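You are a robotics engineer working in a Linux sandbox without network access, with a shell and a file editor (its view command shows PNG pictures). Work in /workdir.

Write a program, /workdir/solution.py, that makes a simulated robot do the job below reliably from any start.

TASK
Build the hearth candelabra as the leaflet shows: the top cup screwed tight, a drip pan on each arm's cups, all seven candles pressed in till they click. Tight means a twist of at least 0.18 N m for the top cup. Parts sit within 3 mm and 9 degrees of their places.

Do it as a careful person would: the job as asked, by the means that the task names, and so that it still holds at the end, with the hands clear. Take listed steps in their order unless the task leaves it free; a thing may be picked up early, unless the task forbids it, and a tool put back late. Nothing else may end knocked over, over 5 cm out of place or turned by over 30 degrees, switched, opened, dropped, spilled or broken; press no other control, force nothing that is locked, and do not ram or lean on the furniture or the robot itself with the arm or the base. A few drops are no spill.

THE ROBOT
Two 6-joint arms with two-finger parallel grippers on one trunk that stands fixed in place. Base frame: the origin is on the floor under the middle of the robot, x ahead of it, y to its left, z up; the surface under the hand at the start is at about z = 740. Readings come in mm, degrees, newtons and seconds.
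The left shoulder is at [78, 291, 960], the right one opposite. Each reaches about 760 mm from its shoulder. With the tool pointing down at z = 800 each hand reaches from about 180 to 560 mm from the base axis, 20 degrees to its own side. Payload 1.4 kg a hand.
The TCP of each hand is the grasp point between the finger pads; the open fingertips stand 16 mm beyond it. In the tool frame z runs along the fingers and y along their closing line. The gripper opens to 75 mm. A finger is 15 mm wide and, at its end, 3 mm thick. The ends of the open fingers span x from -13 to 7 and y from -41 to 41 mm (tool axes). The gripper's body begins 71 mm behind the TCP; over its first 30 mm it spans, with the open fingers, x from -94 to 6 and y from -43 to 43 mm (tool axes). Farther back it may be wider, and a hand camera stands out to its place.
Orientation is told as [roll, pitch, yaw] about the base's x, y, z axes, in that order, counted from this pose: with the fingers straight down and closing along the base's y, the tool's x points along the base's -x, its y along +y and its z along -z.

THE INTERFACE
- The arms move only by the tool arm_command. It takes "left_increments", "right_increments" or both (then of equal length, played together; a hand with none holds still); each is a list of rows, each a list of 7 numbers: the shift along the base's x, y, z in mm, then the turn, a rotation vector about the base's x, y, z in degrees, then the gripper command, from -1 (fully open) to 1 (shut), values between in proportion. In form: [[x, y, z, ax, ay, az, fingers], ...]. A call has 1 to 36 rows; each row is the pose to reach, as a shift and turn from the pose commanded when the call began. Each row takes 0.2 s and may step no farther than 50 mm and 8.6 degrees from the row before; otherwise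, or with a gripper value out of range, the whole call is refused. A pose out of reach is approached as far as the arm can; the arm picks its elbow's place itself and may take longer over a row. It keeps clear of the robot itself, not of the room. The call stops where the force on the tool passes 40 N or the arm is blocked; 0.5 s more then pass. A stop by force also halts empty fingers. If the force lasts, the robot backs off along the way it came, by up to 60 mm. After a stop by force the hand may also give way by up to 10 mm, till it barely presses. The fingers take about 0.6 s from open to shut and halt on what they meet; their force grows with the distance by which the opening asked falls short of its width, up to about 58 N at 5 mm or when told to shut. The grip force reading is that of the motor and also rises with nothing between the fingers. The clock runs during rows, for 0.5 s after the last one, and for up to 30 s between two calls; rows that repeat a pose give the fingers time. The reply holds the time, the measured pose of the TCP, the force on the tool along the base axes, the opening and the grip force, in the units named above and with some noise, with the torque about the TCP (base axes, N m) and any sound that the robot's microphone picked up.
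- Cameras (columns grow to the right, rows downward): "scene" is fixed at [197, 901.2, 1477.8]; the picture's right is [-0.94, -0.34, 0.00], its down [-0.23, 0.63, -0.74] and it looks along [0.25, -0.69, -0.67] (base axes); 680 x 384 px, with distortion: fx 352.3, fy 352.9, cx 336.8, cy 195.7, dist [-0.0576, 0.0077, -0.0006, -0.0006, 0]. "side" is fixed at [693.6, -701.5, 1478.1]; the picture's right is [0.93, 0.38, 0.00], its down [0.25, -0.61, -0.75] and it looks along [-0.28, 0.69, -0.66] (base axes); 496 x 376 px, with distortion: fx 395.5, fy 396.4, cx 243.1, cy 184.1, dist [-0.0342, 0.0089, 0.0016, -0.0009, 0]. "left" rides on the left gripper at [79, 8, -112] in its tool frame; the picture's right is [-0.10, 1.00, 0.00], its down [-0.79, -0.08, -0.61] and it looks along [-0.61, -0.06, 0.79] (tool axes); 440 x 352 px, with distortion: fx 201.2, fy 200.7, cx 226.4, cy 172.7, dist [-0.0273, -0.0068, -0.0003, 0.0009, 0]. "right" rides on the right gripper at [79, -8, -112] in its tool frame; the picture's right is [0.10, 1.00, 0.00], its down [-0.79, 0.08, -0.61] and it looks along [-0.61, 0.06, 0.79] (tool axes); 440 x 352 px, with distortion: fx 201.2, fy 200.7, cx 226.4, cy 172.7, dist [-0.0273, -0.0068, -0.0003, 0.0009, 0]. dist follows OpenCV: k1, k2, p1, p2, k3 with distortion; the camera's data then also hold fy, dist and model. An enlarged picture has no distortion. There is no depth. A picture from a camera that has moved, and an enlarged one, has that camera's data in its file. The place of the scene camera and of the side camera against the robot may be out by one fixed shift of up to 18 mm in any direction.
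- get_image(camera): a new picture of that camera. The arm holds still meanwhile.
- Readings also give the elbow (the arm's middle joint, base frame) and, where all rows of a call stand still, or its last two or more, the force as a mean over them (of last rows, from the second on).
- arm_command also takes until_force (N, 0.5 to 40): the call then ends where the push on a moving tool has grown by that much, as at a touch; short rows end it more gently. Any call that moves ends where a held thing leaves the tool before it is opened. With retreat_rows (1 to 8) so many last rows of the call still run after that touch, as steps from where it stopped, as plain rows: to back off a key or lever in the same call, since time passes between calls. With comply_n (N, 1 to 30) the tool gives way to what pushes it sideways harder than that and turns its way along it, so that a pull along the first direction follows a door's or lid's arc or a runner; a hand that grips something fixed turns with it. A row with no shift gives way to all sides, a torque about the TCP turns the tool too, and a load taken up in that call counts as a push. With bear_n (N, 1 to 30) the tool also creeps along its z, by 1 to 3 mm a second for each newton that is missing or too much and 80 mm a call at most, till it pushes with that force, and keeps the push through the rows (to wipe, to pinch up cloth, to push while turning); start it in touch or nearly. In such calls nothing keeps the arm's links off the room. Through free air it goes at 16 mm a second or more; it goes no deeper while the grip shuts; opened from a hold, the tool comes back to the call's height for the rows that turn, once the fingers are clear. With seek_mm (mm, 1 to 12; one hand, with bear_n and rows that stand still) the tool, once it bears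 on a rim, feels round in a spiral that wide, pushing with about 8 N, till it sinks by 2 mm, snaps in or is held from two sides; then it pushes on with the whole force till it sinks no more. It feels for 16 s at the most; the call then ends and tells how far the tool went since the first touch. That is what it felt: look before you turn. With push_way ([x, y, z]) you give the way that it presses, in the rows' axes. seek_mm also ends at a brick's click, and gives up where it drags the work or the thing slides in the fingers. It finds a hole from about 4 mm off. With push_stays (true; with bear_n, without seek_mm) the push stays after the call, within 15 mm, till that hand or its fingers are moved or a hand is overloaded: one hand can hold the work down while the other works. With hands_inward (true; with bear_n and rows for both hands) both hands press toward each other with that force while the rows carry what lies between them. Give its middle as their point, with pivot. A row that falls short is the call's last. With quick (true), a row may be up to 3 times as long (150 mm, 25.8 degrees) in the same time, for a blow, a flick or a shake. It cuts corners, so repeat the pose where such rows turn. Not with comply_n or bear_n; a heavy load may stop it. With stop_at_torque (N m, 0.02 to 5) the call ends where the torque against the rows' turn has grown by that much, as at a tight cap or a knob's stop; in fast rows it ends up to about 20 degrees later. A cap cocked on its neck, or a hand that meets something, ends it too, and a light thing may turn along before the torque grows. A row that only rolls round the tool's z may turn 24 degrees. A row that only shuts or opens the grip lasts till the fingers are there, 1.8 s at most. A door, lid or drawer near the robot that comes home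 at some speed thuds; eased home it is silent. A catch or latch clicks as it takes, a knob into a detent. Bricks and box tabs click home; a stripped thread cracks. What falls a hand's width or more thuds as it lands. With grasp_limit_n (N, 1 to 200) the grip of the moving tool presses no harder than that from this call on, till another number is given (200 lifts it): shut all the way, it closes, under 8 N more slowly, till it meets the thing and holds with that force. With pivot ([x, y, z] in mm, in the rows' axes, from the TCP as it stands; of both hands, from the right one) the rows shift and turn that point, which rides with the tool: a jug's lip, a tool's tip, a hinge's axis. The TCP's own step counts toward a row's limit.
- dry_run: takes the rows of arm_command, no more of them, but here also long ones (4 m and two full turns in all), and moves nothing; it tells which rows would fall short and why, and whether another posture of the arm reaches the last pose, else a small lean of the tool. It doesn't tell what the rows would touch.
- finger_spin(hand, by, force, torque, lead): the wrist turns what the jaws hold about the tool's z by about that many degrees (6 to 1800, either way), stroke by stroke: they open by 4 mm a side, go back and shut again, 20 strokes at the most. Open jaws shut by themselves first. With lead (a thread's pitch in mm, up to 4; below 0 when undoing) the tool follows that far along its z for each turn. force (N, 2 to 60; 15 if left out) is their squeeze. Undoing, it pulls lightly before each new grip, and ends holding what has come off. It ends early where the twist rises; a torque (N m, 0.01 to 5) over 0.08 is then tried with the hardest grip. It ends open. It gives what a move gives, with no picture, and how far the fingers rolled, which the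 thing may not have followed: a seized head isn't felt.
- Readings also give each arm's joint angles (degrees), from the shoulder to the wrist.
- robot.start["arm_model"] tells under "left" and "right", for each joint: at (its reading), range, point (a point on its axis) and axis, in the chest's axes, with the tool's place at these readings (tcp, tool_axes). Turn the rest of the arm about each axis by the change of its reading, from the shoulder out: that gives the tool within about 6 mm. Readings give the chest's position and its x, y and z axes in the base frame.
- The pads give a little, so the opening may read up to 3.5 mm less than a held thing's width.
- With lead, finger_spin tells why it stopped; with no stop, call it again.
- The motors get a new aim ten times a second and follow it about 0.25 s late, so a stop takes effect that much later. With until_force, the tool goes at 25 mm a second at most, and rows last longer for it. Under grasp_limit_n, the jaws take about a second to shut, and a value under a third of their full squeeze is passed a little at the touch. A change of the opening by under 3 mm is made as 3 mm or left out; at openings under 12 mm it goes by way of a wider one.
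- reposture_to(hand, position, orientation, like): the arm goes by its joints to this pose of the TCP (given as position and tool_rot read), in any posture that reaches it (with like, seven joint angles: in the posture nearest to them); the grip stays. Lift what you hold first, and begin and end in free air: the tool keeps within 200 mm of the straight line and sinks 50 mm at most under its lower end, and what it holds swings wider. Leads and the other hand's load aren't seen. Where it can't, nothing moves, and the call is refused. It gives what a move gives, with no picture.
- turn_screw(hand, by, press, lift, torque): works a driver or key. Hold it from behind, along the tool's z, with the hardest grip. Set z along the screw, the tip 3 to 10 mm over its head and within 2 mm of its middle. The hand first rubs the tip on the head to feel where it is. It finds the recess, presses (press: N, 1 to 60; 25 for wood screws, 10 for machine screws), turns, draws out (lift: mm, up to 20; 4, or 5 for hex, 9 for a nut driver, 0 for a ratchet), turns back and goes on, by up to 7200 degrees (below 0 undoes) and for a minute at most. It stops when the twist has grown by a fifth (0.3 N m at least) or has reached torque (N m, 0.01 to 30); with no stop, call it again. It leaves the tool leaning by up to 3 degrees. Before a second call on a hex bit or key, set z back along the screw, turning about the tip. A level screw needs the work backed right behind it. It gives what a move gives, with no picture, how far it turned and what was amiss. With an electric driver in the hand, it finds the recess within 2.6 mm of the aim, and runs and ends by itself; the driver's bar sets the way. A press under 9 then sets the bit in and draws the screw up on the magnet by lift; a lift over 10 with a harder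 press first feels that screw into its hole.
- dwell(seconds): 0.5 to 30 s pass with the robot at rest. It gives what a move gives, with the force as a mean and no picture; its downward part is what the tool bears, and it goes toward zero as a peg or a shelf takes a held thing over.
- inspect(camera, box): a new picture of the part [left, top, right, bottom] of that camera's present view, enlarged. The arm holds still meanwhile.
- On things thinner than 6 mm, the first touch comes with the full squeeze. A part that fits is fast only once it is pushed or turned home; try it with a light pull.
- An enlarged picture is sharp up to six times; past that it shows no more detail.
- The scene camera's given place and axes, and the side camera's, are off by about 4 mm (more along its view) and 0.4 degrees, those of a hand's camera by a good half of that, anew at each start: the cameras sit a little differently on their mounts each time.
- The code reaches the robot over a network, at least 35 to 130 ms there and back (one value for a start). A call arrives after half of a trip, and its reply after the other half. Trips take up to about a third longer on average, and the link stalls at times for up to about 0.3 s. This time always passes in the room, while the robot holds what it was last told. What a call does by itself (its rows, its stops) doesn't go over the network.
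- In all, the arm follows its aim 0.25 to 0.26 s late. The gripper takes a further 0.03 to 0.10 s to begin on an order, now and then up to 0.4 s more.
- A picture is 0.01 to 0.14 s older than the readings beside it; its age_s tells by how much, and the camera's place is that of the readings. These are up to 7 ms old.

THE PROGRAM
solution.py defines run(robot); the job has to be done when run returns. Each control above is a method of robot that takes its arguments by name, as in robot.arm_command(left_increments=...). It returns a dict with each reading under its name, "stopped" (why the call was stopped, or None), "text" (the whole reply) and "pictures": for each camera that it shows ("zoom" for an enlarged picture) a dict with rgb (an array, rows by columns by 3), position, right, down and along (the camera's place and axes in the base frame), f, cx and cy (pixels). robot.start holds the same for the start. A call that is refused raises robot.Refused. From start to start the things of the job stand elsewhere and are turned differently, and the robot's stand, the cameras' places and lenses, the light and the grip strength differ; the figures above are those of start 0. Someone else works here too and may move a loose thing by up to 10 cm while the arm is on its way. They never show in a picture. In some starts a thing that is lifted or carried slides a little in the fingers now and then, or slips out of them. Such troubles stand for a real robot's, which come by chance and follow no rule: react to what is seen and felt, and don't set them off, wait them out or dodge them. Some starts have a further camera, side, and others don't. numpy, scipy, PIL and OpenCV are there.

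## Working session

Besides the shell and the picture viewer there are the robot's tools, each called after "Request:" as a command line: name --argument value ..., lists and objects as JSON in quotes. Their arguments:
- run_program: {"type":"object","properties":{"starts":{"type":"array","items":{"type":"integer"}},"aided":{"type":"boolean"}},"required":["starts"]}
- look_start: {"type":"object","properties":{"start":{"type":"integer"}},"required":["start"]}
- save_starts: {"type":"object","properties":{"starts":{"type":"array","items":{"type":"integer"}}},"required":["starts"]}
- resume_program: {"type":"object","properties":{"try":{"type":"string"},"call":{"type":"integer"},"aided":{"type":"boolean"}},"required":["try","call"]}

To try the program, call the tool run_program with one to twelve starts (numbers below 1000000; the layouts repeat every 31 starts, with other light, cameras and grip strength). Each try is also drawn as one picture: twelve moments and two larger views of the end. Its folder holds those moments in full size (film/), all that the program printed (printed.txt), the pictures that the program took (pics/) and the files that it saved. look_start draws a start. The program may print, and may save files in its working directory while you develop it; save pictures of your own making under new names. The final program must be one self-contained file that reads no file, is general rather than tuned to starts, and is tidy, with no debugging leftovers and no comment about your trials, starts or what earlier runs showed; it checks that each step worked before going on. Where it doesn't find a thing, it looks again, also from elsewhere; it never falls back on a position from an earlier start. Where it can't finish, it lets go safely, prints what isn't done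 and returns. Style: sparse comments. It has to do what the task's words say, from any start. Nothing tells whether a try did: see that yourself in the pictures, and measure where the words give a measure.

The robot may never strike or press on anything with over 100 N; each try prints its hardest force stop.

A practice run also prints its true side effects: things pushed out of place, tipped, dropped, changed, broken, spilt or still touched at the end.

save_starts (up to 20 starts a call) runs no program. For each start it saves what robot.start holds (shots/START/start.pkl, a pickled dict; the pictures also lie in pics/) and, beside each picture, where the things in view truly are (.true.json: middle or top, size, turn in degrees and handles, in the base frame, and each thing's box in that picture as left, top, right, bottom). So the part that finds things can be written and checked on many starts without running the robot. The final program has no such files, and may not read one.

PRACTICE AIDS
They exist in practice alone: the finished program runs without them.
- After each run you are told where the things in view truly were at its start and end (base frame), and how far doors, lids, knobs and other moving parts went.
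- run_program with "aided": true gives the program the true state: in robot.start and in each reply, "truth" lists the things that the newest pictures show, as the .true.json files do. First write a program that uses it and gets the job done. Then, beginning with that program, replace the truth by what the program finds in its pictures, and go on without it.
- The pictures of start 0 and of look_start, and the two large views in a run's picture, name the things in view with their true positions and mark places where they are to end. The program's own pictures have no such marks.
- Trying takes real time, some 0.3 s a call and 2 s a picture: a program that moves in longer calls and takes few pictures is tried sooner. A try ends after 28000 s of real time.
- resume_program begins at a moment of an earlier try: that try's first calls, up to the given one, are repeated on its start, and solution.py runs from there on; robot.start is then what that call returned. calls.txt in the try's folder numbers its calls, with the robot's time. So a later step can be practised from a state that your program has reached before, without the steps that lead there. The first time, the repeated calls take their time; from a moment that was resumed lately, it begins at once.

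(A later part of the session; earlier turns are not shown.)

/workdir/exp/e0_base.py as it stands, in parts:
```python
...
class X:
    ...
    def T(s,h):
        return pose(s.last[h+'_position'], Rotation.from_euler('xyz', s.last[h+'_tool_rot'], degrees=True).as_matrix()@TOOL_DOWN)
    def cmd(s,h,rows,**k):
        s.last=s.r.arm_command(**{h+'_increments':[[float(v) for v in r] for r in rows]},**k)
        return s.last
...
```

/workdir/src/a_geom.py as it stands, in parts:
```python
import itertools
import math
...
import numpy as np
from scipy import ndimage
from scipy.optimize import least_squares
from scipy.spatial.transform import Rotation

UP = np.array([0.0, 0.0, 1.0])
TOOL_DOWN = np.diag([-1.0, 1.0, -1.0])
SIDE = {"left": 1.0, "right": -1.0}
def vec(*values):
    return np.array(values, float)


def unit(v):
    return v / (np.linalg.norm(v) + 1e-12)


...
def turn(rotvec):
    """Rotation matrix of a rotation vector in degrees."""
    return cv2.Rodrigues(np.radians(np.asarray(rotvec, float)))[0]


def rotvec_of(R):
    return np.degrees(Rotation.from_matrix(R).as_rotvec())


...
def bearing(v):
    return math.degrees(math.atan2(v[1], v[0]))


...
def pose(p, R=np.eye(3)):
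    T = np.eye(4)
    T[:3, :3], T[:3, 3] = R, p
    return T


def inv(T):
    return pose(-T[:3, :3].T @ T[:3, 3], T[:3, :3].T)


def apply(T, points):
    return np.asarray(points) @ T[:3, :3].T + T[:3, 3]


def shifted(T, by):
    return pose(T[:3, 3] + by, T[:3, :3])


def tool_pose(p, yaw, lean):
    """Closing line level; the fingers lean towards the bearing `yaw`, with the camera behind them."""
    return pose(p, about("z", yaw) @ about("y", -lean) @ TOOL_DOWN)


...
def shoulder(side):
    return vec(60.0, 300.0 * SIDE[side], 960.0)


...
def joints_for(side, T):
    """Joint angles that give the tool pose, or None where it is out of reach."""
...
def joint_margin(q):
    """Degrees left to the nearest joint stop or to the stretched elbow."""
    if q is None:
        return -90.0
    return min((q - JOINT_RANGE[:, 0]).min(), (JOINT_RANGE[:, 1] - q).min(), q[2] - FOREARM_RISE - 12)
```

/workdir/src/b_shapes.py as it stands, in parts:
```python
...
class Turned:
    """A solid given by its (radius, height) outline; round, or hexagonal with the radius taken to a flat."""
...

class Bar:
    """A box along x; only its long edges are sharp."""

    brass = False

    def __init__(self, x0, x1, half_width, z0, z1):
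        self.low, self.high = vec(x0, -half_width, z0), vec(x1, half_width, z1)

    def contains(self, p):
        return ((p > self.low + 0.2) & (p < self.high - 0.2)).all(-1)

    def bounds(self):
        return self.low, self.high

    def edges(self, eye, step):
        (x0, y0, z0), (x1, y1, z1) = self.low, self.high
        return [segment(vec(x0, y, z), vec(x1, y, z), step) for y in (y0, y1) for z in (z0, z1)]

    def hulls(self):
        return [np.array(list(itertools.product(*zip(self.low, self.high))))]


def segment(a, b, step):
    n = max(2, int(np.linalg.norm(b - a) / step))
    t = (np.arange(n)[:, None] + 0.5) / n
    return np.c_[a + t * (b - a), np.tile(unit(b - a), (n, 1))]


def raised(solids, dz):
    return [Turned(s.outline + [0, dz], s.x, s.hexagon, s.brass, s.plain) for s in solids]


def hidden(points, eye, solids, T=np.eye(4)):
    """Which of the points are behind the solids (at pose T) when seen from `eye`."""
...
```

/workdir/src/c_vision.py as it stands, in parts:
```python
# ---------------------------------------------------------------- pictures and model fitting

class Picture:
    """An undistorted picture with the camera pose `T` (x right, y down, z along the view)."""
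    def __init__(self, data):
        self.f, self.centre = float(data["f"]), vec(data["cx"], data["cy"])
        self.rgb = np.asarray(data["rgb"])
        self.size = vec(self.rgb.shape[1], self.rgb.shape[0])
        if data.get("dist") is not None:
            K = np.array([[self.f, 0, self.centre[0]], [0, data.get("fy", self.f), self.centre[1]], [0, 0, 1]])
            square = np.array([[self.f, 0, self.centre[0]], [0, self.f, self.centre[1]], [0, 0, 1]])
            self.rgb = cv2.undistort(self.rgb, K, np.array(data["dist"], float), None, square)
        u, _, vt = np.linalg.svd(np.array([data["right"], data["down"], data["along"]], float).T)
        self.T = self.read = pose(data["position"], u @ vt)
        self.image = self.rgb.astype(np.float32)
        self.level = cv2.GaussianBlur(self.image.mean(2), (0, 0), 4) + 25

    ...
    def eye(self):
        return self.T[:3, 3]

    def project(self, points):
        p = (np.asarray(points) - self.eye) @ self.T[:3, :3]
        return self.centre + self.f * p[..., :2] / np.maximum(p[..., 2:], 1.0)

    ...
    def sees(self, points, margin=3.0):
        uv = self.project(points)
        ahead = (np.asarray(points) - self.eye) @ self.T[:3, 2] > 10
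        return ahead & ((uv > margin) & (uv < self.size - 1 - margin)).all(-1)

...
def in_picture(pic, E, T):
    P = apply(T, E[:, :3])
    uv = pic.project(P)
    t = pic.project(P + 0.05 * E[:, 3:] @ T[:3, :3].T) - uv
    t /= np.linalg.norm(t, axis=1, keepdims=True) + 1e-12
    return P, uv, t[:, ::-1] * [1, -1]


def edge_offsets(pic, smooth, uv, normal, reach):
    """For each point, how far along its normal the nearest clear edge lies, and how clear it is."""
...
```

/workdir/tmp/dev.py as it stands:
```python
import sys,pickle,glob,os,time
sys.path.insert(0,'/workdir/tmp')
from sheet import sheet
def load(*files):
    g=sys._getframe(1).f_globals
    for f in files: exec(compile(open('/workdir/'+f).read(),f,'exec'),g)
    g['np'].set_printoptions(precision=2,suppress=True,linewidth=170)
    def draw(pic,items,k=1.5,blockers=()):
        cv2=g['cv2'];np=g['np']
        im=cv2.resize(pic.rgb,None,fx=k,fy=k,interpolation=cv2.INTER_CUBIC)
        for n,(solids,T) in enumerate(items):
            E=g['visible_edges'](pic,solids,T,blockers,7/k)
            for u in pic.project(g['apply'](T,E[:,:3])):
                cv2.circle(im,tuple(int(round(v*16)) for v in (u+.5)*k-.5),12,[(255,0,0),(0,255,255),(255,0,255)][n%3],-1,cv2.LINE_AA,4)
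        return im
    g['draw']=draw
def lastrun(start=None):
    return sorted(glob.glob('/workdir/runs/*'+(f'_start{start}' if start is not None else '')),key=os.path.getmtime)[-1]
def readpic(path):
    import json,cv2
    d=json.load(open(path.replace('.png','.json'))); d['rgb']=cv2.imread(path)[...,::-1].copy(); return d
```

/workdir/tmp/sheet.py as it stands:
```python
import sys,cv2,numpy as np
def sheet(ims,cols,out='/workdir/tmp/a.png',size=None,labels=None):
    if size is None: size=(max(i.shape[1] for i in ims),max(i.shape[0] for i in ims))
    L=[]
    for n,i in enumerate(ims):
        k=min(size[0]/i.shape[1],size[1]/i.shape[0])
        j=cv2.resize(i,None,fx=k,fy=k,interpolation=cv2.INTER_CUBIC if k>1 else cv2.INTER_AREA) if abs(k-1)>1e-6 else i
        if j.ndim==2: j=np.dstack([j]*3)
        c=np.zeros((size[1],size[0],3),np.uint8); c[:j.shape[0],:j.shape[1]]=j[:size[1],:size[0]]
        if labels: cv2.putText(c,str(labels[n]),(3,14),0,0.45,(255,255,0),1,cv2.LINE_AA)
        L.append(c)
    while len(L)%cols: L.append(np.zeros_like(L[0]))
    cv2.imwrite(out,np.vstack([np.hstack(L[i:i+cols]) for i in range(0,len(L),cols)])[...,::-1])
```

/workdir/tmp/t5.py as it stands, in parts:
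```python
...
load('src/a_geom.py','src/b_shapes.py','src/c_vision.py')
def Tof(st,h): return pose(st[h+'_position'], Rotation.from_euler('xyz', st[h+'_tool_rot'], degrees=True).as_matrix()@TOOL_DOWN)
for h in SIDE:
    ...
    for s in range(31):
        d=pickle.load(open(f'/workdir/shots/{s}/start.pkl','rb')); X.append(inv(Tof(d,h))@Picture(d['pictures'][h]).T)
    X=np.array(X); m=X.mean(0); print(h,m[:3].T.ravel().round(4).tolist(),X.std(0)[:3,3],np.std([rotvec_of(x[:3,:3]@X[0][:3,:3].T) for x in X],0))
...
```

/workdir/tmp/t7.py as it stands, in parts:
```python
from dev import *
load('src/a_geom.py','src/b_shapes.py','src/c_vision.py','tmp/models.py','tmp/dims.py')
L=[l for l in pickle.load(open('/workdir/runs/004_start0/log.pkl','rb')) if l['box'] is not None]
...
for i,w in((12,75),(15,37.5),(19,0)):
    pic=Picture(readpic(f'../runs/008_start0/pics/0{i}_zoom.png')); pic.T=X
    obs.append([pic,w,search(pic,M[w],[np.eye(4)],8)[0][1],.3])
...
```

View /workdir/tmp/a.png

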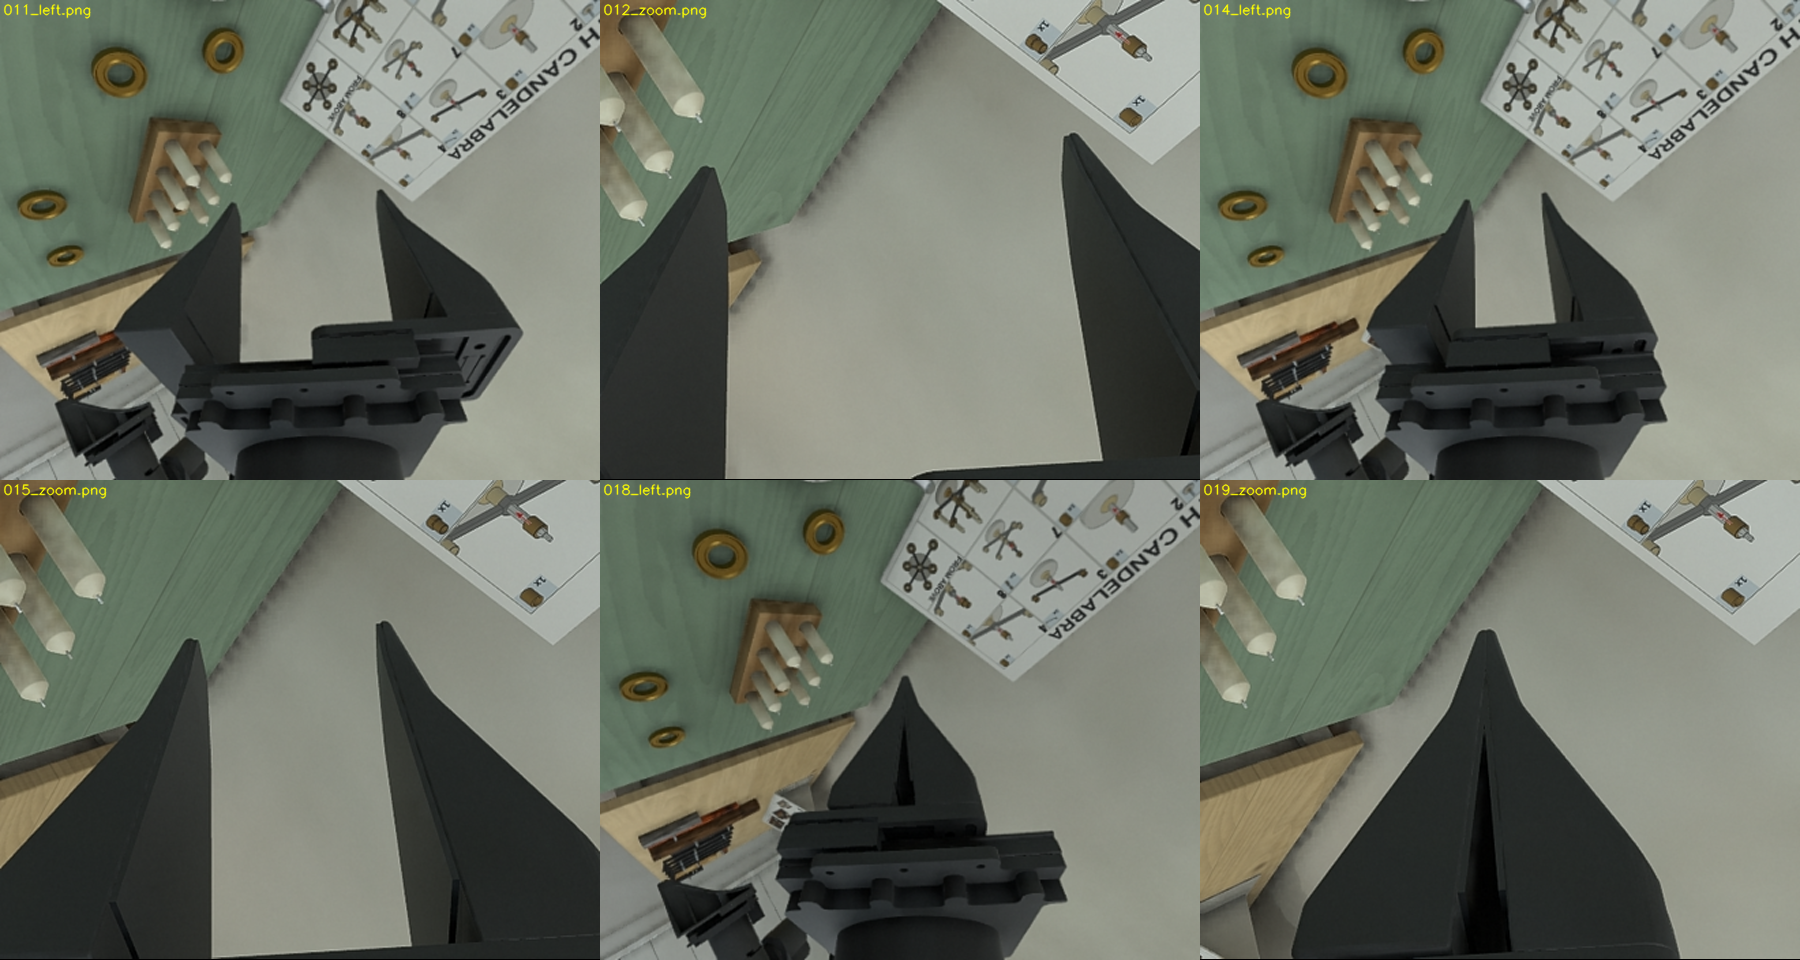

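```bash
cd /workdir && python3 - <<'P'
import re
s=open('src/b_shapes.py').read()
s=s.replace('''class Bar:
    """A box along x; only its long edges are sharp."""

    brass = False

    def __init__(self, x0, x1, half_width, z0, z1):
        self.low, self.high = vec(x0, -half_width, z0), vec(x1, half_width, z1)

    def contains(self, p):
        return ((p > self.low + 0.2) & (p < self.high - 0.2)).all(-1)

    def bounds(self):
        return self.low, self.high

    def edges(self, eye, step):
        (x0, y0, z0), (x1, y1, z1) = self.low, self.high
        return [segment(vec(x0, y, z), vec(x1, y, z), step) for y in (y0, y1) for z in (z0, z1)]

    def hulls(self):
        return [np.array(list(itertools.product(*zip(self.low, self.high))))]
''','''class Convex:
    """The hull of some corners, with the lines that show as edges."""

    brass = False

    def __init__(self, corners, lines=()):
        self.corners, self.lines = np.array(corners, float), [np.array(line, float) for line in lines]
        self.planes = np.unique(ConvexHull(self.corners).equations.round(4), axis=0)

    def contains(self, p):
        return (p @ self.planes[:, :3].T + self.planes[:, 3] < -0.2).all(-1)

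    def bounds(self):
        return self.corners.min(0), self.corners.max(0)

    def edges(self, eye, step):
        return [segment(a, b, step) for line in self.lines for a, b in zip(line, line[1:])]

    def hulls(self):
        return [self.corners]


def block(xs, ys, zs, sharp=""):
    """A box whose edges along the axes named in `sharp` show."""
    corners = np.array(list(itertools.product(xs, ys, zs)), float)
    pairs = [(a, b) for a, b in itertools.combinations(corners, 2) if (a != b).sum() == 1]
    return Convex(corners, [(a, b) for a, b in pairs if "xyz"[np.argmax(a != b)] in sharp])
''')
s=s.replace('''def raised(solids, dz):
    return [Turned(s.outline + [0, dz], s.x, s.hexagon, s.brass, s.plain) for s in solids]


''','')
open('src/b_shapes.py','w').write(s)
s=open('src/a_geom.py').read()
s=s.replace('from scipy import ndimage\nfrom scipy.optimize import least_squares\n','from scipy.sparse.csgraph import dijkstra\nfrom scipy.spatial import ConvexHull\n')
open('src/a_geom.py','w').write(s)
P
cat > tmp/t8.py <<'P'
from dev import *
load('src/a_geom.py','src/b_shapes.py','src/c_vision.py')
def mount(h):
    s=SIDE[h]; u,_,vt=np.linalg.svd(np.array([[-.0977*s,.9952,0],[-.7871,-.0773*s,-.612],[-.609,-.0598*s,.7909]]).T)
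    return pose((79.5,7.8*s,-112.2),u@vt)
obs=[]
for s in range(31):
    d=pickle.load(open(f'/workdir/shots/{s}/start.pkl','rb'))
    for h in SIDE:
        obs.append([[(Picture(d['pictures'][h]),d[h+'_gripper_width'])],h,np.zeros(6)])
print(set(o[0][0][1] for o in obs))
obs.append([[(Picture(readpic(f'../runs/008_start0/pics/0{i}_zoom.png')),w) for i,w in((12,75),(15,37.5))],'left',np.zeros(6)])
D=dict(a=3,b=7,bz=-12,c=19,cz=-45,x0=-6.5,x1=-21,x2=-41,z1=0)
keys=list(D)
def wires(D,w):
    d=type('d',(),D)
    L=[[(7,d.a,15),(7,d.b,d.bz),(7,d.c,-40)],[(6.5,0,16),(d.x0,0,16),(d.x1,0,d.z1),(d.x2,0,-22)],[(7,.3,16),(7,2.5,16)]]
    out=[]
    for s in(-1,1):
        for l in L:
            l=[vec(p[0],s*(w/2+p[1]),p[2]) for p in l]
            for a,b in zip(l,l[1:]):
                n=3 if abs(a[1]-b[1])>1 and a[2]==b[2] else 8
                t=(np.arange(n)[:,None]+.5)/n; out.append(np.c_[a+t*(b-a),np.tile(unit(b-a),(n,1))])
    return np.concatenate(out)
def cam(h,e): X=mount(h); return pose(X[:3,3]+e[:3],turn(e[3:])@X[:3,:3])
S=np.diag(1/vec(2.3,2.3,2.3,.25,.25,.25)**2)
for reach in (4,4,3,3,2,2,1.5,1.5,1,1,1):
    H=np.eye(len(keys))*.3; g=np.zeros(len(keys)); res=[]
    for o in obs:
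      for it in range(2):
        Js=[];Jd=[];O=[];W=[]
        for pic,w in o[0]:
            r=reach*(pic.f/201)**.7
            pic.T=cam(o[1],o[2]); E=wires(D,w); P,uv,n=in_picture(pic,E,np.eye(4))
            off,clear=edge_offsets(pic,cv2.GaussianBlur(pic.image,(0,0),.6),uv,n,r)
            Jd.append(np.array([((pic.project(wires({**D,k:D[k]+1e-3},w)[:,:3])-uv)*n).sum(1)/1e-3 for k in keys]).T)
            J=[]
            for k in range(6):
                pic.T=cam(o[1],o[2]+1e-3*np.eye(6)[k]); J.append(((pic.project(P)-uv)*n).sum(1)/1e-3)
            pic.T=cam(o[1],o[2]); Js.append(np.array(J).T); O.append(off); W.append(clear/(1+(off/(r*.6))**2)**2/(.4*reach)**2*pic.sees(P))
        J,Jd,off,w=map(np.concatenate,(Js,Jd,O,W))
        A=J.T@(J*w[:,None])+S; b=J.T@(w*off)-S@o[2]; o[2]=o[2]+np.linalg.solve(A,b)
      B=J.T@(Jd*w[:,None]); K=np.linalg.solve(A,B); H+=Jd.T@(Jd*w[:,None])-B.T@K; g+=Jd.T@(w*off)-K.T@b; res.append(np.median(abs(off)))
    for k,v in zip(keys,np.linalg.solve(H,g)): D[k]+=v
print({k:round(v,2) for k,v in D.items()},np.mean(res))
e=np.array([o[2] for o in obs[:-1]])
for i in(0,1): print(e[i::2].mean(0),e[i::2].std(0))
print(e[0],obs[-1][2])
ims=[]
for pic,w in obs[-1][0]+obs[3][0]+obs[20][0]:
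    k=1.5 if pic.f>300 else 3.7
    im=cv2.resize(pic.rgb,None,fx=k,fy=k,interpolation=cv2.INTER_CUBIC)
    for u in pic.project(wires(D,w)[:,:3]): cv2.circle(im,tuple(int(round(v*16)) for v in (u+.5)*k-.5),20,(255,0,0),-1,cv2.LINE_AA,4)
    ims.append(im if pic.f>300 else im[370:890,520:1180])
sheet(ims,2)
P
cd tmp && python3 t8.py
```

```text
{74.9, 75.0, 75.2, 75.1}
{'a': np.float64(2.99), 'b': np.float64(7.6), 'bz': np.float64(-10.69), 'c': np.float64(19.85), 'cz': np.float64(-45.0), 'x0': np.float64(-3.66), 'x1': np.float64(-16.36), 'x2': np.float64(-32.01), 'z1': np.float64(2.13)} 0.11938578496749018
[ 0.82  0.36  0.48 -0.02  0.07  0.01] [1.95 1.39 2.21 0.1  0.09 0.09]
[ 1.13 -0.11  0.1  -0.12  0.02  0.01] [2.04 1.34 3.06 0.1  0.15 0.09]
[-1.    1.16  0.87 -0.12 -0.    0.06] [-0.94  1.18  1.09 -0.08 -0.07  0.14]
```

View /workdir/tmp/a.png

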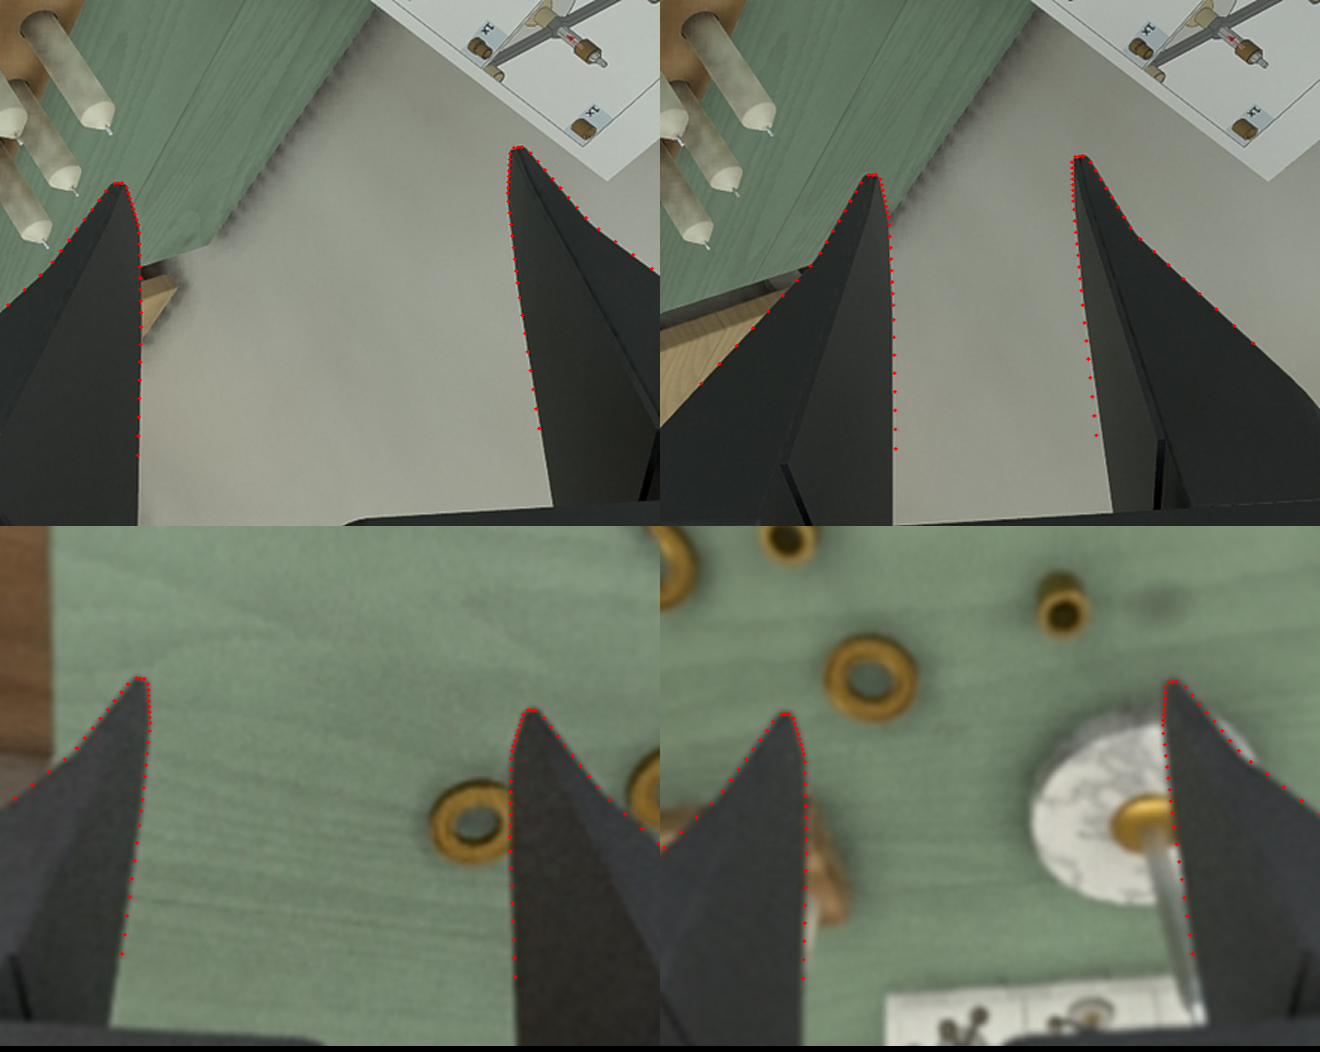

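```bash
cd /workdir && cat > src/d_parts.py <<'P'
# ---------------------------------------------------------------- the parts and the gripper

TABLE = 740.0
ROD_TOP, ROSETTE_TOP, SLEEVE_HEIGHT, HUB_HEIGHT = 174.0, 32.0, 28.0, 14.0
FLANGE_TOP, SOCKET_TOP, SOCKET_FLOOR = 16.0, 40.0, 18.0
CUP_TOP, CUP_FLOOR, CUP_RADIUS = 41.0, 19.0, 15.7
ARM_SPANS = {"long arm": 135.0, "medium arm": 105.0, "short arm": 75.0}
RACK_HOLES = [vec(52 * i - 78, 52 * j - 26, 6) for i in range(4) for j in range(2)]
ANY_SPIN = range(0, 360, 12)


def socket_outline(top):
    return [(13, top - 0.5), (12.5, top), (11.25, top), (10.25, top - 1), (10.25, top - 22), (0, top - 22)]


def arm_solids(span):
    solids = [Turned([(7.2, 0), (13.5, 0), (13.5, HUB_HEIGHT), (7.2, HUB_HEIGHT)], hexagon=True)]
    for end in (-1, 1):
        solids += [block((end * 13.5, end * (span - 8)), (-6, 6), (0, 12), "x"),
                   Turned([(0, 0), (9, 0), (9, 14), (0, 14)], end * span, plain=(1, 2)),
                   Turned([(0, 14), (18, 14), (18, FLANGE_TOP), (0, FLANGE_TOP)], end * span),
                   Turned([(0, FLANGE_TOP), (13, FLANGE_TOP)] + socket_outline(SOCKET_TOP), end * span, brass=True)]
    return solids


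def grasp(point, lean, depth, yaw=0.0, across=0.0):
    """The tool's pose on a part whose `point` lies `depth` mm beyond the TCP."""
    return tool_pose(point, yaw, lean) @ pose((-across, 0, -depth))


class Kind:
    """A sort of part: its shape, the spins about its z that leave it alike, and the ways to hold it."""

    def __init__(self, name, solids, spins=ANY_SPIN, width=0.0, weight=0.0, grasps=(), lying=0.0):
        self.name, self.solids, self.spins, self.round = name, solids, spins, spins is ANY_SPIN
        self.width, self.weight, self.grasps, self.lying = width, weight, grasps, lying
        self.skin = np.concatenate([e[:, :3] for s in solids for e in s.edges(vec(1e4, 0, 0), 9.0)])
        self.middle = (self.skin.min(0) + self.skin.max(0)) / 2
        self.radius = np.hypot(self.skin[:, 0], self.skin[:, 1]).max()


FOOT = Kind("foot", [
    Turned([(0, 0), (70, 0), (70, 22), (68, 24), (0, 24)]),
    Turned([(0, 24), (24, 24), (24, 25.5), (12, ROSETTE_TOP), (0, ROSETTE_TOP)], brass=True, plain=(3,)),
    Turned([(0, ROSETTE_TOP), (6.9, ROSETTE_TOP), (6.9, 148), (4, 158), (0, 158)], hexagon=True),
    Turned([(0, 158), (4, 158), (4, ROD_TOP - 1), (3, ROD_TOP), (0, ROD_TOP)])],
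    range(0, 360, 60), 14, 13.0, [grasp((0, 0, 122), lean, 0, 30) for lean in range(0, 71, 5)])
SLEEVE = Kind("sleeve", [
    Turned([(8.5, 0), (12, 0), (12.5, 0.5), (12.5, 27.5), (12, SLEEVE_HEIGHT), (8.5, SLEEVE_HEIGHT)], brass=True)],
    width=25, weight=0.6, grasps=[grasp((0, 0, 16), lean, 6) for lean in range(-30, 131, 5)], lying=12.5)
CUP = Kind("top cup", [
    Turned([(4.2, 0), (15.2, 0), (15.7, 0.5), (15.7, 16.5), (15.2, 17), (13, 17)] + socket_outline(CUP_TOP)
           + [(0, 17), (4.2, 17)], brass=True)],
    width=31, weight=1.3, grasps=[grasp((0, 0, 12), lean, 8) for lean in range(-60, 131, 5)], lying=15.7)
PAN = Kind("drip pan", [
    Turned([(13.7, 0), (25.2, 0), (26, 0.8), (26, 10), (24.45, 10), (22.5, 7.5), (17, 7.5), (15.5, 9), (13.7, 9)],
           brass=True)],
    width=52, weight=0.9, lying=26.0,
    grasps=[grasp((0, 0, 5), lean, 13, across=np.clip(lean / 10, -4, 4)) for lean in range(-30, 71, 5)])
CANDLE = Kind("candle", [Turned([(0, 0), (9, 0), (10, 1), (10, 83), (2, 89), (0, 89)])],
              width=20, weight=0.3, grasps=[grasp((0, 0, 66), lean, 2) for lean in range(-30, 131, 5)], lying=10.0)
ARMS = [Kind(name, arm_solids(span), (0, 180), 12, 1.3 + span / 50,
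             [grasp((x, 0, 9), lean, 10) for x in (-36, -28, 28, 36) for lean in range(-30, 41, 5)])
        for name, span in ARM_SPANS.items()]
RACK = Kind("rack", [block((-100, 100), (-48, 48), (0, 28), "xyz")], (0, 180))

# Sections of a finger: z, its back edge's x, and how far its inner and outer faces lie outside the opening.
FINGER = np.array([(16, -5, 0, 3), (2, -18, 0, 5.5), (-11, -29, 0, 7.6), (-39, -62, 1, 19.5), (-54, -99, 3, 27),
                   (-72, -99, 4.5, 31)], float)
FINGER_OUTLINE = [[(6, 3, 14.7), (6, 7.6, -11), (6, 19.85, -40.3)], [(6, 0.3, 15.7), (6, 2.5, 15.7)],
                  [(5.5, 0, 15.7), (-4.6, 0, 15.7), (-17.3, 0, 1.8), (-33, 0, -22.3)]]


@functools.lru_cache(None)
def gripper_solids(width):
    """What of the gripper the hand camera sees; the fingers' outline holds at full opening."""
    solids = [block((-99, 9), (-width / 2 - 31, width / 2 + 31), (-190, -58))]
    for sign in (-1, 1):
        def place(points):
            return (np.array(points, float) + [0, width / 2, 0]) * [1, sign, 1]
        rings = [[(x, y, z) for x in (back, 6) for y in (inner, outer)] for z, back, inner, outer in FINGER]
        solids += [Convex(place(rings[0] + rings[1] + rings[2]), map(place, FINGER_OUTLINE)),
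                   Convex(place(rings[2] + rings[3] + rings[4] + rings[5]))]
    return solids


@functools.lru_cache(None)
def gripper_spheres(side, width):
    """Centres (tool frame) and radii of spheres that cover the gripper with some room to spare."""
    balls = []
    for z in (16, 9, 2, -6, -14, -24, -34, -44, -54, -66):
        back, inner, outer = (np.interp(-z, -FINGER[:, 0], FINGER[:, k]) for k in (1, 2, 3))
        for x in np.linspace(back, 6, int((6 - back) / 11) + 2):
            balls += [(x, s * (width / 2 + y), z, max(0, -z / 25)) for s in (-1, 1) for y in (inner, outer)]
    balls += [(x, y, -81, 14) for x in np.linspace(-85, -3, 7) for y in np.linspace(-36, 36, 6)]
    balls += [(-85, 0, -98, 22), (84, 8 * SIDE[side], -120, 21)] + [(-44, 0, z, 35) for z in range(-100, -170, -20)]
    balls += [(x, 8 * SIDE[side], -122, 10) for x in range(-10, 75, 10)]
    return np.array(balls, float)


def camera_mount(side):
    s = SIDE[side]
    u, _, vt = np.linalg.svd(np.array([[-0.0977 * s, 0.9952, 0], [-0.7871, -0.0773 * s, -0.612],
                                       [-0.609, -0.0598 * s, 0.7909]]).T)
    return pose((79.5, 7.8 * s, -112.2), u @ vt)
P
cat > src/e_belief.py <<'P'
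# ---------------------------------------------------------------- where things and hands really are

class Offsets:
    """Six estimated joint angles."""

    def __init__(self):
        self.value = np.zeros(6)

    def correct(self, error):
        self.value = self.value + error


class Frame:
    """An estimated pose; its errors are a shift and a turn about its origin, in its parent's axes."""

    def __init__(self, T):
        self.T = T

    def correct(self, error):
        self.T = pose(self.T[:3, 3] + error[:3], turn(error[3:]) @ self.T[:3, :3])


class Thing(Frame):
    """A part in the room; while a hand holds it, T is its pose in that hand's tool frame."""

    def __init__(self, kind, T):
        super().__init__(T)
        self.kind, self.hand, self.fitted = kind, None, False

    @property
    def pose(self):
        return self.T if self.hand is None else self.hand.tool @ self.T

    @property
    def middle(self):
        return apply(self.pose, self.kind.middle)

    @property
    def upright(self):
        return self.pose[2, 2] > 0.95


def twists(origins, axes, point):
    """How a point shifts and turns for each degree about each of the axes."""
    return np.r_[np.radians(np.cross(axes, point - origins)).T, axes.T]


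def frame_twists(origin, R, point):
    return np.c_[np.r_[R, np.zeros((3, 3))], twists(origin, R.T, point)]


class Belief:
    """A Kalman filter over blocks of six numbers, each an Offsets or a Frame."""

    def __init__(self):
        self.blocks, self.covariance = [], np.zeros((0, 0))

    def span(self, block):
        if block not in self.blocks:
            self.blocks.append(block)
            self.covariance = np.pad(self.covariance, (0, 6))
        first = 6 * self.blocks.index(block)
        return slice(first, first + 6)

    def doubt(self, block, sigma, keep=0.0):
        """Keeps only a share of what is known about a block, and adds fresh doubt."""
        span, keep = self.span(block), np.broadcast_to(keep, 6)
        self.covariance[span] *= keep[:, None]
        self.covariance[:, span] *= keep
        self.covariance[span, span] += np.diag(np.broadcast_to(sigma, 6) ** 2.0)

    def matrix(self, terms):
        spans = [self.span(block) for block, _ in terms]
        H = np.zeros((6, len(self.covariance)))
        for span, (_, J) in zip(spans, terms):
            H[:, span] += J
        return H

    def spread(self, terms):
        H = self.matrix(terms)
        return H @ self.covariance @ H.T

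    def update(self, terms, innovation, information, gate=np.inf):
        """Takes a measurement in, unless it is more surprising than `gate` allows."""
        H = self.matrix(terms)
        across = self.covariance @ H.T
        weight = np.linalg.solve(information @ H @ across + np.eye(6), information)
        if innovation @ weight @ innovation > gate:
            return False
        self.covariance -= across @ weight @ across.T
        self.covariance = (self.covariance + self.covariance.T) / 2
        for block, error in zip(self.blocks, (across @ weight @ innovation).reshape(-1, 6)):
            block.correct(error)
        return True
P
cat > src/f_hand.py <<'P'
# ---------------------------------------------------------------- one arm with its gripper and camera

FRICTION = vec(0.42, 1.6, 1.45, 1.6, 1.25, 0.72)
SAG = vec(0, 0.25, 0.15, 0.1, 0, 0)
STIFFNESS = vec(1400, 1400, 1400, 175, 175, 175)
SHAKE = FRICTION * [1, 1, -1, 1, 1, 1]
PLAY = vec(0.15, 0.15, 0.15, 0.25, 0.25, 0.25)


def reading(reply, side):
    R = Rotation.from_euler("xyz", reply[side + "_tool_rot"], degrees=True).as_matrix()
    return pose(reply[side + "_position"], R @ TOOL_DOWN)


def swings(first, last, count):
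    return np.repeat(np.linspace(first, last, count) * (-1.0) ** np.arange(count), 2)


class Hand:
    """Poses are in the table's frame; `q` holds the joint angles as the motors read them."""

    def __init__(self, robot, belief, side):
        self.robot, self.belief, self.side = robot, belief, side
        self.offsets, self.play = Offsets(), Offsets()
        self.base, self.mount = Frame(pose(shoulder(side))), Frame(camera_mount(side))
        belief.doubt(self.offsets, vec(0.3, 1, 1, 3, 2, 3))
        belief.doubt(self.play, PLAY)
        belief.doubt(self.base, vec(8, 8, 8, 0.6, 0.6, 0.5))
        belief.doubt(self.mount, vec(2.5, 2.5, 2.5, 0.2, 0.2, 0.2))
        self.command = reading(robot.start, side)
        self.q = joints_for(side, self.command)
        self.width, self.opening, self.held = robot.start[side + "_gripper_width"], 75.0, None
        self.bias, self.reply = np.zeros(6), robot.start
        self.lens = robot.start["pictures"][side]

    # -- geometry

    @property
    def stand(self):
        return self.base.T @ pose(-shoulder(self.side))

    def links(self, q):
        origins, axes, T = links(self.side, q + self.offsets.value + self.play.value)
        stand = self.stand
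        return apply(stand, origins), axes @ stand[:3, :3].T, stand @ T

    def joints(self, T):
        q = joints_for(self.side, inv(self.stand) @ T)
        return None if q is None else q - self.offsets.value - self.play.value

    @property
    def tool(self):
        return self.links(self.q)[2]

    @property
    def camera(self):
        return self.tool @ self.mount.T

    def spheres(self, q, width, load=None):
        """Spheres (x, y, z, radius) round the gripper, wrist and forearm, and round points held in the tool frame."""
        origins, axes, T = self.links(q)
        own = gripper_spheres(self.side, round(width))
        if load is not None:
            own = np.r_[own, np.c_[load, np.zeros(len(load))]]
        arm = [(*(origins[4] + k * axes[4]), 38) for k in (25, 55)]
        arm += [(*p, 42) for p in np.linspace(origins[4], origins[3], 3)]
        arm += [(*p, 45) for p in np.linspace(origins[3], origins[2], 7)[1:]]
        return np.r_[np.c_[apply(T, own[:, :3]), own[:, 3]], arm]

    def camera_twists(self, point):
        """How the camera's errors move a point that it sees, block by block."""
        origins, axes, T = self.links(self.q)
        joints = twists(origins, axes, point)
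        return [(self.mount, frame_twists(self.camera[:3, 3], T[:3, :3], point)), (self.offsets, joints),
                (self.play, joints), (self.base, frame_twists(self.base.T[:3, 3], np.eye(3), point))]

    # -- calls

    def take(self, reply):
        self.reply, self.width = reply, reply[self.side + "_gripper_width"]
        q = joints_for(self.side, reading(reply, self.side))
        keep = np.exp(-np.abs(q - self.q) / 8 - np.minimum(np.abs(q - self.q), 0.3))
        self.play.value = self.play.value * keep
        self.belief.doubt(self.play, PLAY * np.sqrt(1 - keep ** 2), keep)
        self.q = q

    def droop(self, q, weight):
        """How far the joints give to a downward load at the tool."""
        origins, axes, T = links(self.side, q)
        return -weight * np.cross(axes, T[:3, 3] - origins)[:, 2] / STIFFNESS

    def send(self, aims, push=0.0, **options):
        """Plays joint aims as rows, allowing for the load and a downward push; False where the call is stopped."""
        weight = (self.held.kind.weight if self.held else 0.0) - push
        poses = [links(self.side, q - SAG - self.bias - self.droop(q, weight))[2] for q in aims]
        while poses:
            rows, start = [], self.command
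            while poses and len(rows) < 36 and (not rows or np.linalg.norm(rows[-1][3:6]) < 150):
                self.command = poses.pop(0)
                rows.append([*map(float, self.command[:3, 3] - start[:3, 3]),
                             *map(float, rotvec_of(self.command[:3, :3] @ start[:3, :3].T)), 1 - self.opening / 37.5])
            self.take(self.robot.arm_command(**{self.side + "_increments": rows}, quick=True, **options))
            if self.reply["stopped"]:
                self.command = reading(self.reply, self.side)
                return False
        return True

    def resync(self):
        """Makes the commanded pose a known one; in free air only."""
        self.take(self.robot.reposture_to(hand=self.side, position=list(self.reply[self.side + "_position"]),
                                          orientation=list(self.reply[self.side + "_tool_rot"])))

    def follow(self, path, rest=2, **options):
        """Runs along joint positions, leading each joint by its friction."""
        path = np.array([self.q, *path])
        lead = FRICTION * np.clip(np.diff(path, axis=0) / 0.02, -1, 1)
        aims = list(path[1:] + lead)
        return self.send(aims + [aims[-1]] * rest + [path[-1]], **options)

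    def line(self, T, step=8.0):
        """Joint positions along the straight way to a pose, as far as the arm reaches."""
        start = self.tool
        shift, spin = T[:3, 3] - start[:3, 3], rotvec_of(T[:3, :3] @ start[:3, :3].T)
        count = int(max(np.linalg.norm(shift), 3 * np.linalg.norm(spin)) / step) + 1
        path = (self.joints(pose(start[:3, 3] + k * shift, turn(k * spin) @ start[:3, :3]))
                for k in np.arange(1, count + 1) / count)
        return list(itertools.takewhile(lambda q: joint_margin(q) > -2, path)) or [self.q]

    def slide(self, T, step=8.0, **options):
        return self.follow(self.line(T, step), **options)

    def settle(self, T, tolerance=1.0, tries=3):
        """Shakes the joints loose round a pose, ever less, so that friction leaves them close to it."""
        for _ in range(tries):
            q = self.joints(T)
            self.send([q + k * SHAKE for k in swings(1.4, 0.6, 8)] + [q])
            self.bias += 0.5 * np.clip(self.q - q, -1.5, 1.5)
            if np.linalg.norm(self.tool[:3, 3] - T[:3, 3]) < tolerance:
                break

    def fingers(self, opening, **options):
        self.opening = float(np.clip(opening, 0, 75))
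        rows = [[0, 0, 0, 0, 0, 0, 1 - self.opening / 37.5]] * 3
        self.take(self.robot.arm_command(**{self.side + "_increments": rows}, **options))

    # -- pictures

    def view(self):
        return self.placed(self.robot.get_image(camera=self.side)["pictures"][self.side])

    def zoom(self, points, margin):
        """An enlarged picture round some points, or None where they are out of view."""
        p = apply(inv(self.camera), points)
        if p[:, 2].min() < 20:
            return None
        size = vec(*np.shape(self.lens["rgb"])[1::-1])
        uv = vec(self.lens["cx"], self.lens["cy"]) + self.lens["f"] * p[:, :2] / p[:, 2:]
        middle, room = (uv.min(0) + uv.max(0)) / 2, np.ptp(uv, axis=0) + 2 * margin * self.lens["f"] / p[:, 2].mean()
        if (middle < 0).any() or (middle > size).any():
            return None
        room = size * np.clip((room / size).max(), 1 / 6, 0.995)
        corner = np.clip(middle - room / 2, 0, size - room - 0.5)
        reply = self.robot.inspect(camera=self.side, box=[float(v) for v in (*corner, *(corner + room))])
        return self.placed(reply["pictures"]["zoom"])

    def placed(self, data):
        pic = Picture(data)
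        pic.T = self.camera
        return pic
P
cat > src/g_space.py <<'P'
# ---------------------------------------------------------------- clearance and routes

FAR = 40.0
LEVER = vec(7, 7, 6, 4, 3.5, 2.2)


class Space:
    """Obstacles as boxes with rounded upright edges: (pose, half sizes, radius)."""

    def __init__(self, things, extra=()):
        self.boxes = list(extra)
        for thing in things:
            for solid in thing.kind.solids:
                low, high = solid.bounds()
                radius = solid.radius if isinstance(solid, Turned) else 0.0
                self.boxes.append((thing.pose @ pose((low + high) / 2), (high - low) / 2 - [radius, radius, 0], radius))
        self.middles = np.array([T[:3, 3] for T, _, _ in self.boxes])
        self.extents = np.array([np.abs(T[:3, :3]) @ (half + [r, r, 0]) for T, half, r in self.boxes]) + FAR

    def clearance(self, spheres, table=TABLE):
        """The least gap for each set of spheres, given as sets by spheres by (x, y, z, radius)."""
        flat = spheres.reshape(-1, 4)
        gap = np.minimum(flat[:, 2] - flat[:, 3] - table, FAR)
        low, high = flat[:, :3] - flat[:, 3:], flat[:, :3] + flat[:, 3:]
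        near = ((self.middles + self.extents > low.min(0)) & (self.middles - self.extents < high.max(0))).all(1)
        for i in np.flatnonzero(near):
            T, half, radius = self.boxes[i]
            k = np.flatnonzero(low[:, 2] < self.middles[i, 2] + self.extents[i, 2])
            d = np.abs((flat[k, :3] - T[:3, 3]) @ T[:3, :3]) - half
            side = np.hypot(np.maximum(d[:, 0], 0), np.maximum(d[:, 1], 0)) + np.minimum(np.maximum(d[:, 0], d[:, 1]), 0)
            side, above = side - radius, d[:, 2]
            distance = np.hypot(np.maximum(side, 0), np.maximum(above, 0)) + np.minimum(np.maximum(side, above), 0)
            gap[k] = np.minimum(gap[k], distance - flat[k, 3])
        return gap.reshape(spheres.shape[:-1]).min(-1)


def between(a, b, step):
    """Joint positions after a up to b, about `step` mm apart at the tool."""
    count = int(np.linalg.norm((b - a) * LEVER) / step) + 1
    return list(a + (b - a) * np.arange(1, count + 1)[:, None] / count)


def waypoints(hand, ends, count, rng):
    poses = []
    for T in ends:
        poses += [shifted(T, UP * rise) @ pose((0, 0, -back))
                  for rise, back in ((25, 0), (60, 0), (120, 0), (200, 0), (0, 50), (30, 110))]
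    for _ in range(count):
        k = rng.choice([0, 1, rng.random()])
        p = ends[0][:3, 3] * (1 - k) + ends[1][:3, 3] * k + rng.normal(0, 70, 3)
        p[2] = rng.uniform(TABLE + 90, TABLE + 360)
        R = ends[round(k)][:3, :3]
        if rng.random() < 0.6:
            R = tool_pose(p, bearing(p - shoulder(hand.side)) + rng.normal(0, 35), rng.uniform(0, 70))[:3, :3]
        poses.append(pose(p, R))
    return [q for q in map(hand.joints, poses) if joint_margin(q) > 4]


def route(hand, goal, space, margin):
    """Joint positions that lead to the goal and keep the margin, except close to both ends; None if there are none."""
    load = apply(hand.held.T, hand.held.kind.skin) if hand.held else None
    width = max(hand.width, hand.opening)
    ends = np.array([hand.spheres(q, width, load) for q in (hand.q, goal)])
    at_ends = space.clearance(ends) - 1.5

    def free(qs):
        spheres = np.array([hand.spheres(q, width, load) for q in qs])
        away = np.linalg.norm(spheres[:, None, :4, :3] - ends[:, :4, :3], axis=3).max(2)
        return space.clearance(spheres) > np.minimum(margin, (at_ends + 0.2 * np.maximum(away - 25, 0)).min(1))

    rng = np.random.default_rng(0)
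    for count in (30, 150):
        extra = waypoints(hand, [hand.tool, hand.links(goal)[2]], count, rng)
        nodes = np.array([hand.q, goal] + [q for q, ok in zip(extra, free(extra + [goal])) if ok])
        cost, checked = np.linalg.norm((nodes[:, None] - nodes) * LEVER, axis=2) + 30, set()
        for _ in range(10 * count):
            before = dijkstra(cost, indices=1, return_predecessors=True)[1]
            if before[0] < 0:
                break
            chain = [0]
            while chain[-1] != 1:
                chain.append(before[chain[-1]])
            for a, b in zip(chain, chain[1:]):
                if (a, b) not in checked and not free(between(nodes[a], nodes[b], 14)).all():
                    cost[a, b] = cost[b, a] = 0
                    break
                checked.add((a, b))
            else:
                return nodes[chain]
    return None
P
sed -i 's/^import itertools$/import functools\nimport itertools/' src/a_geom.py; sed -i 's/self.T = self.read = pose/self.T = pose/' src/c_vision.py; head -12 src/a_geom.py
```

```text
import functools
import itertools
import math

import cv2
import numpy as np
from scipy.sparse.csgraph import dijkstra
from scipy.spatial import ConvexHull
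from scipy.spatial.transform import Rotation

UP = np.array([0.0, 0.0, 1.0])
TOOL_DOWN = np.diag([-1.0, 1.0, -1.0])
```

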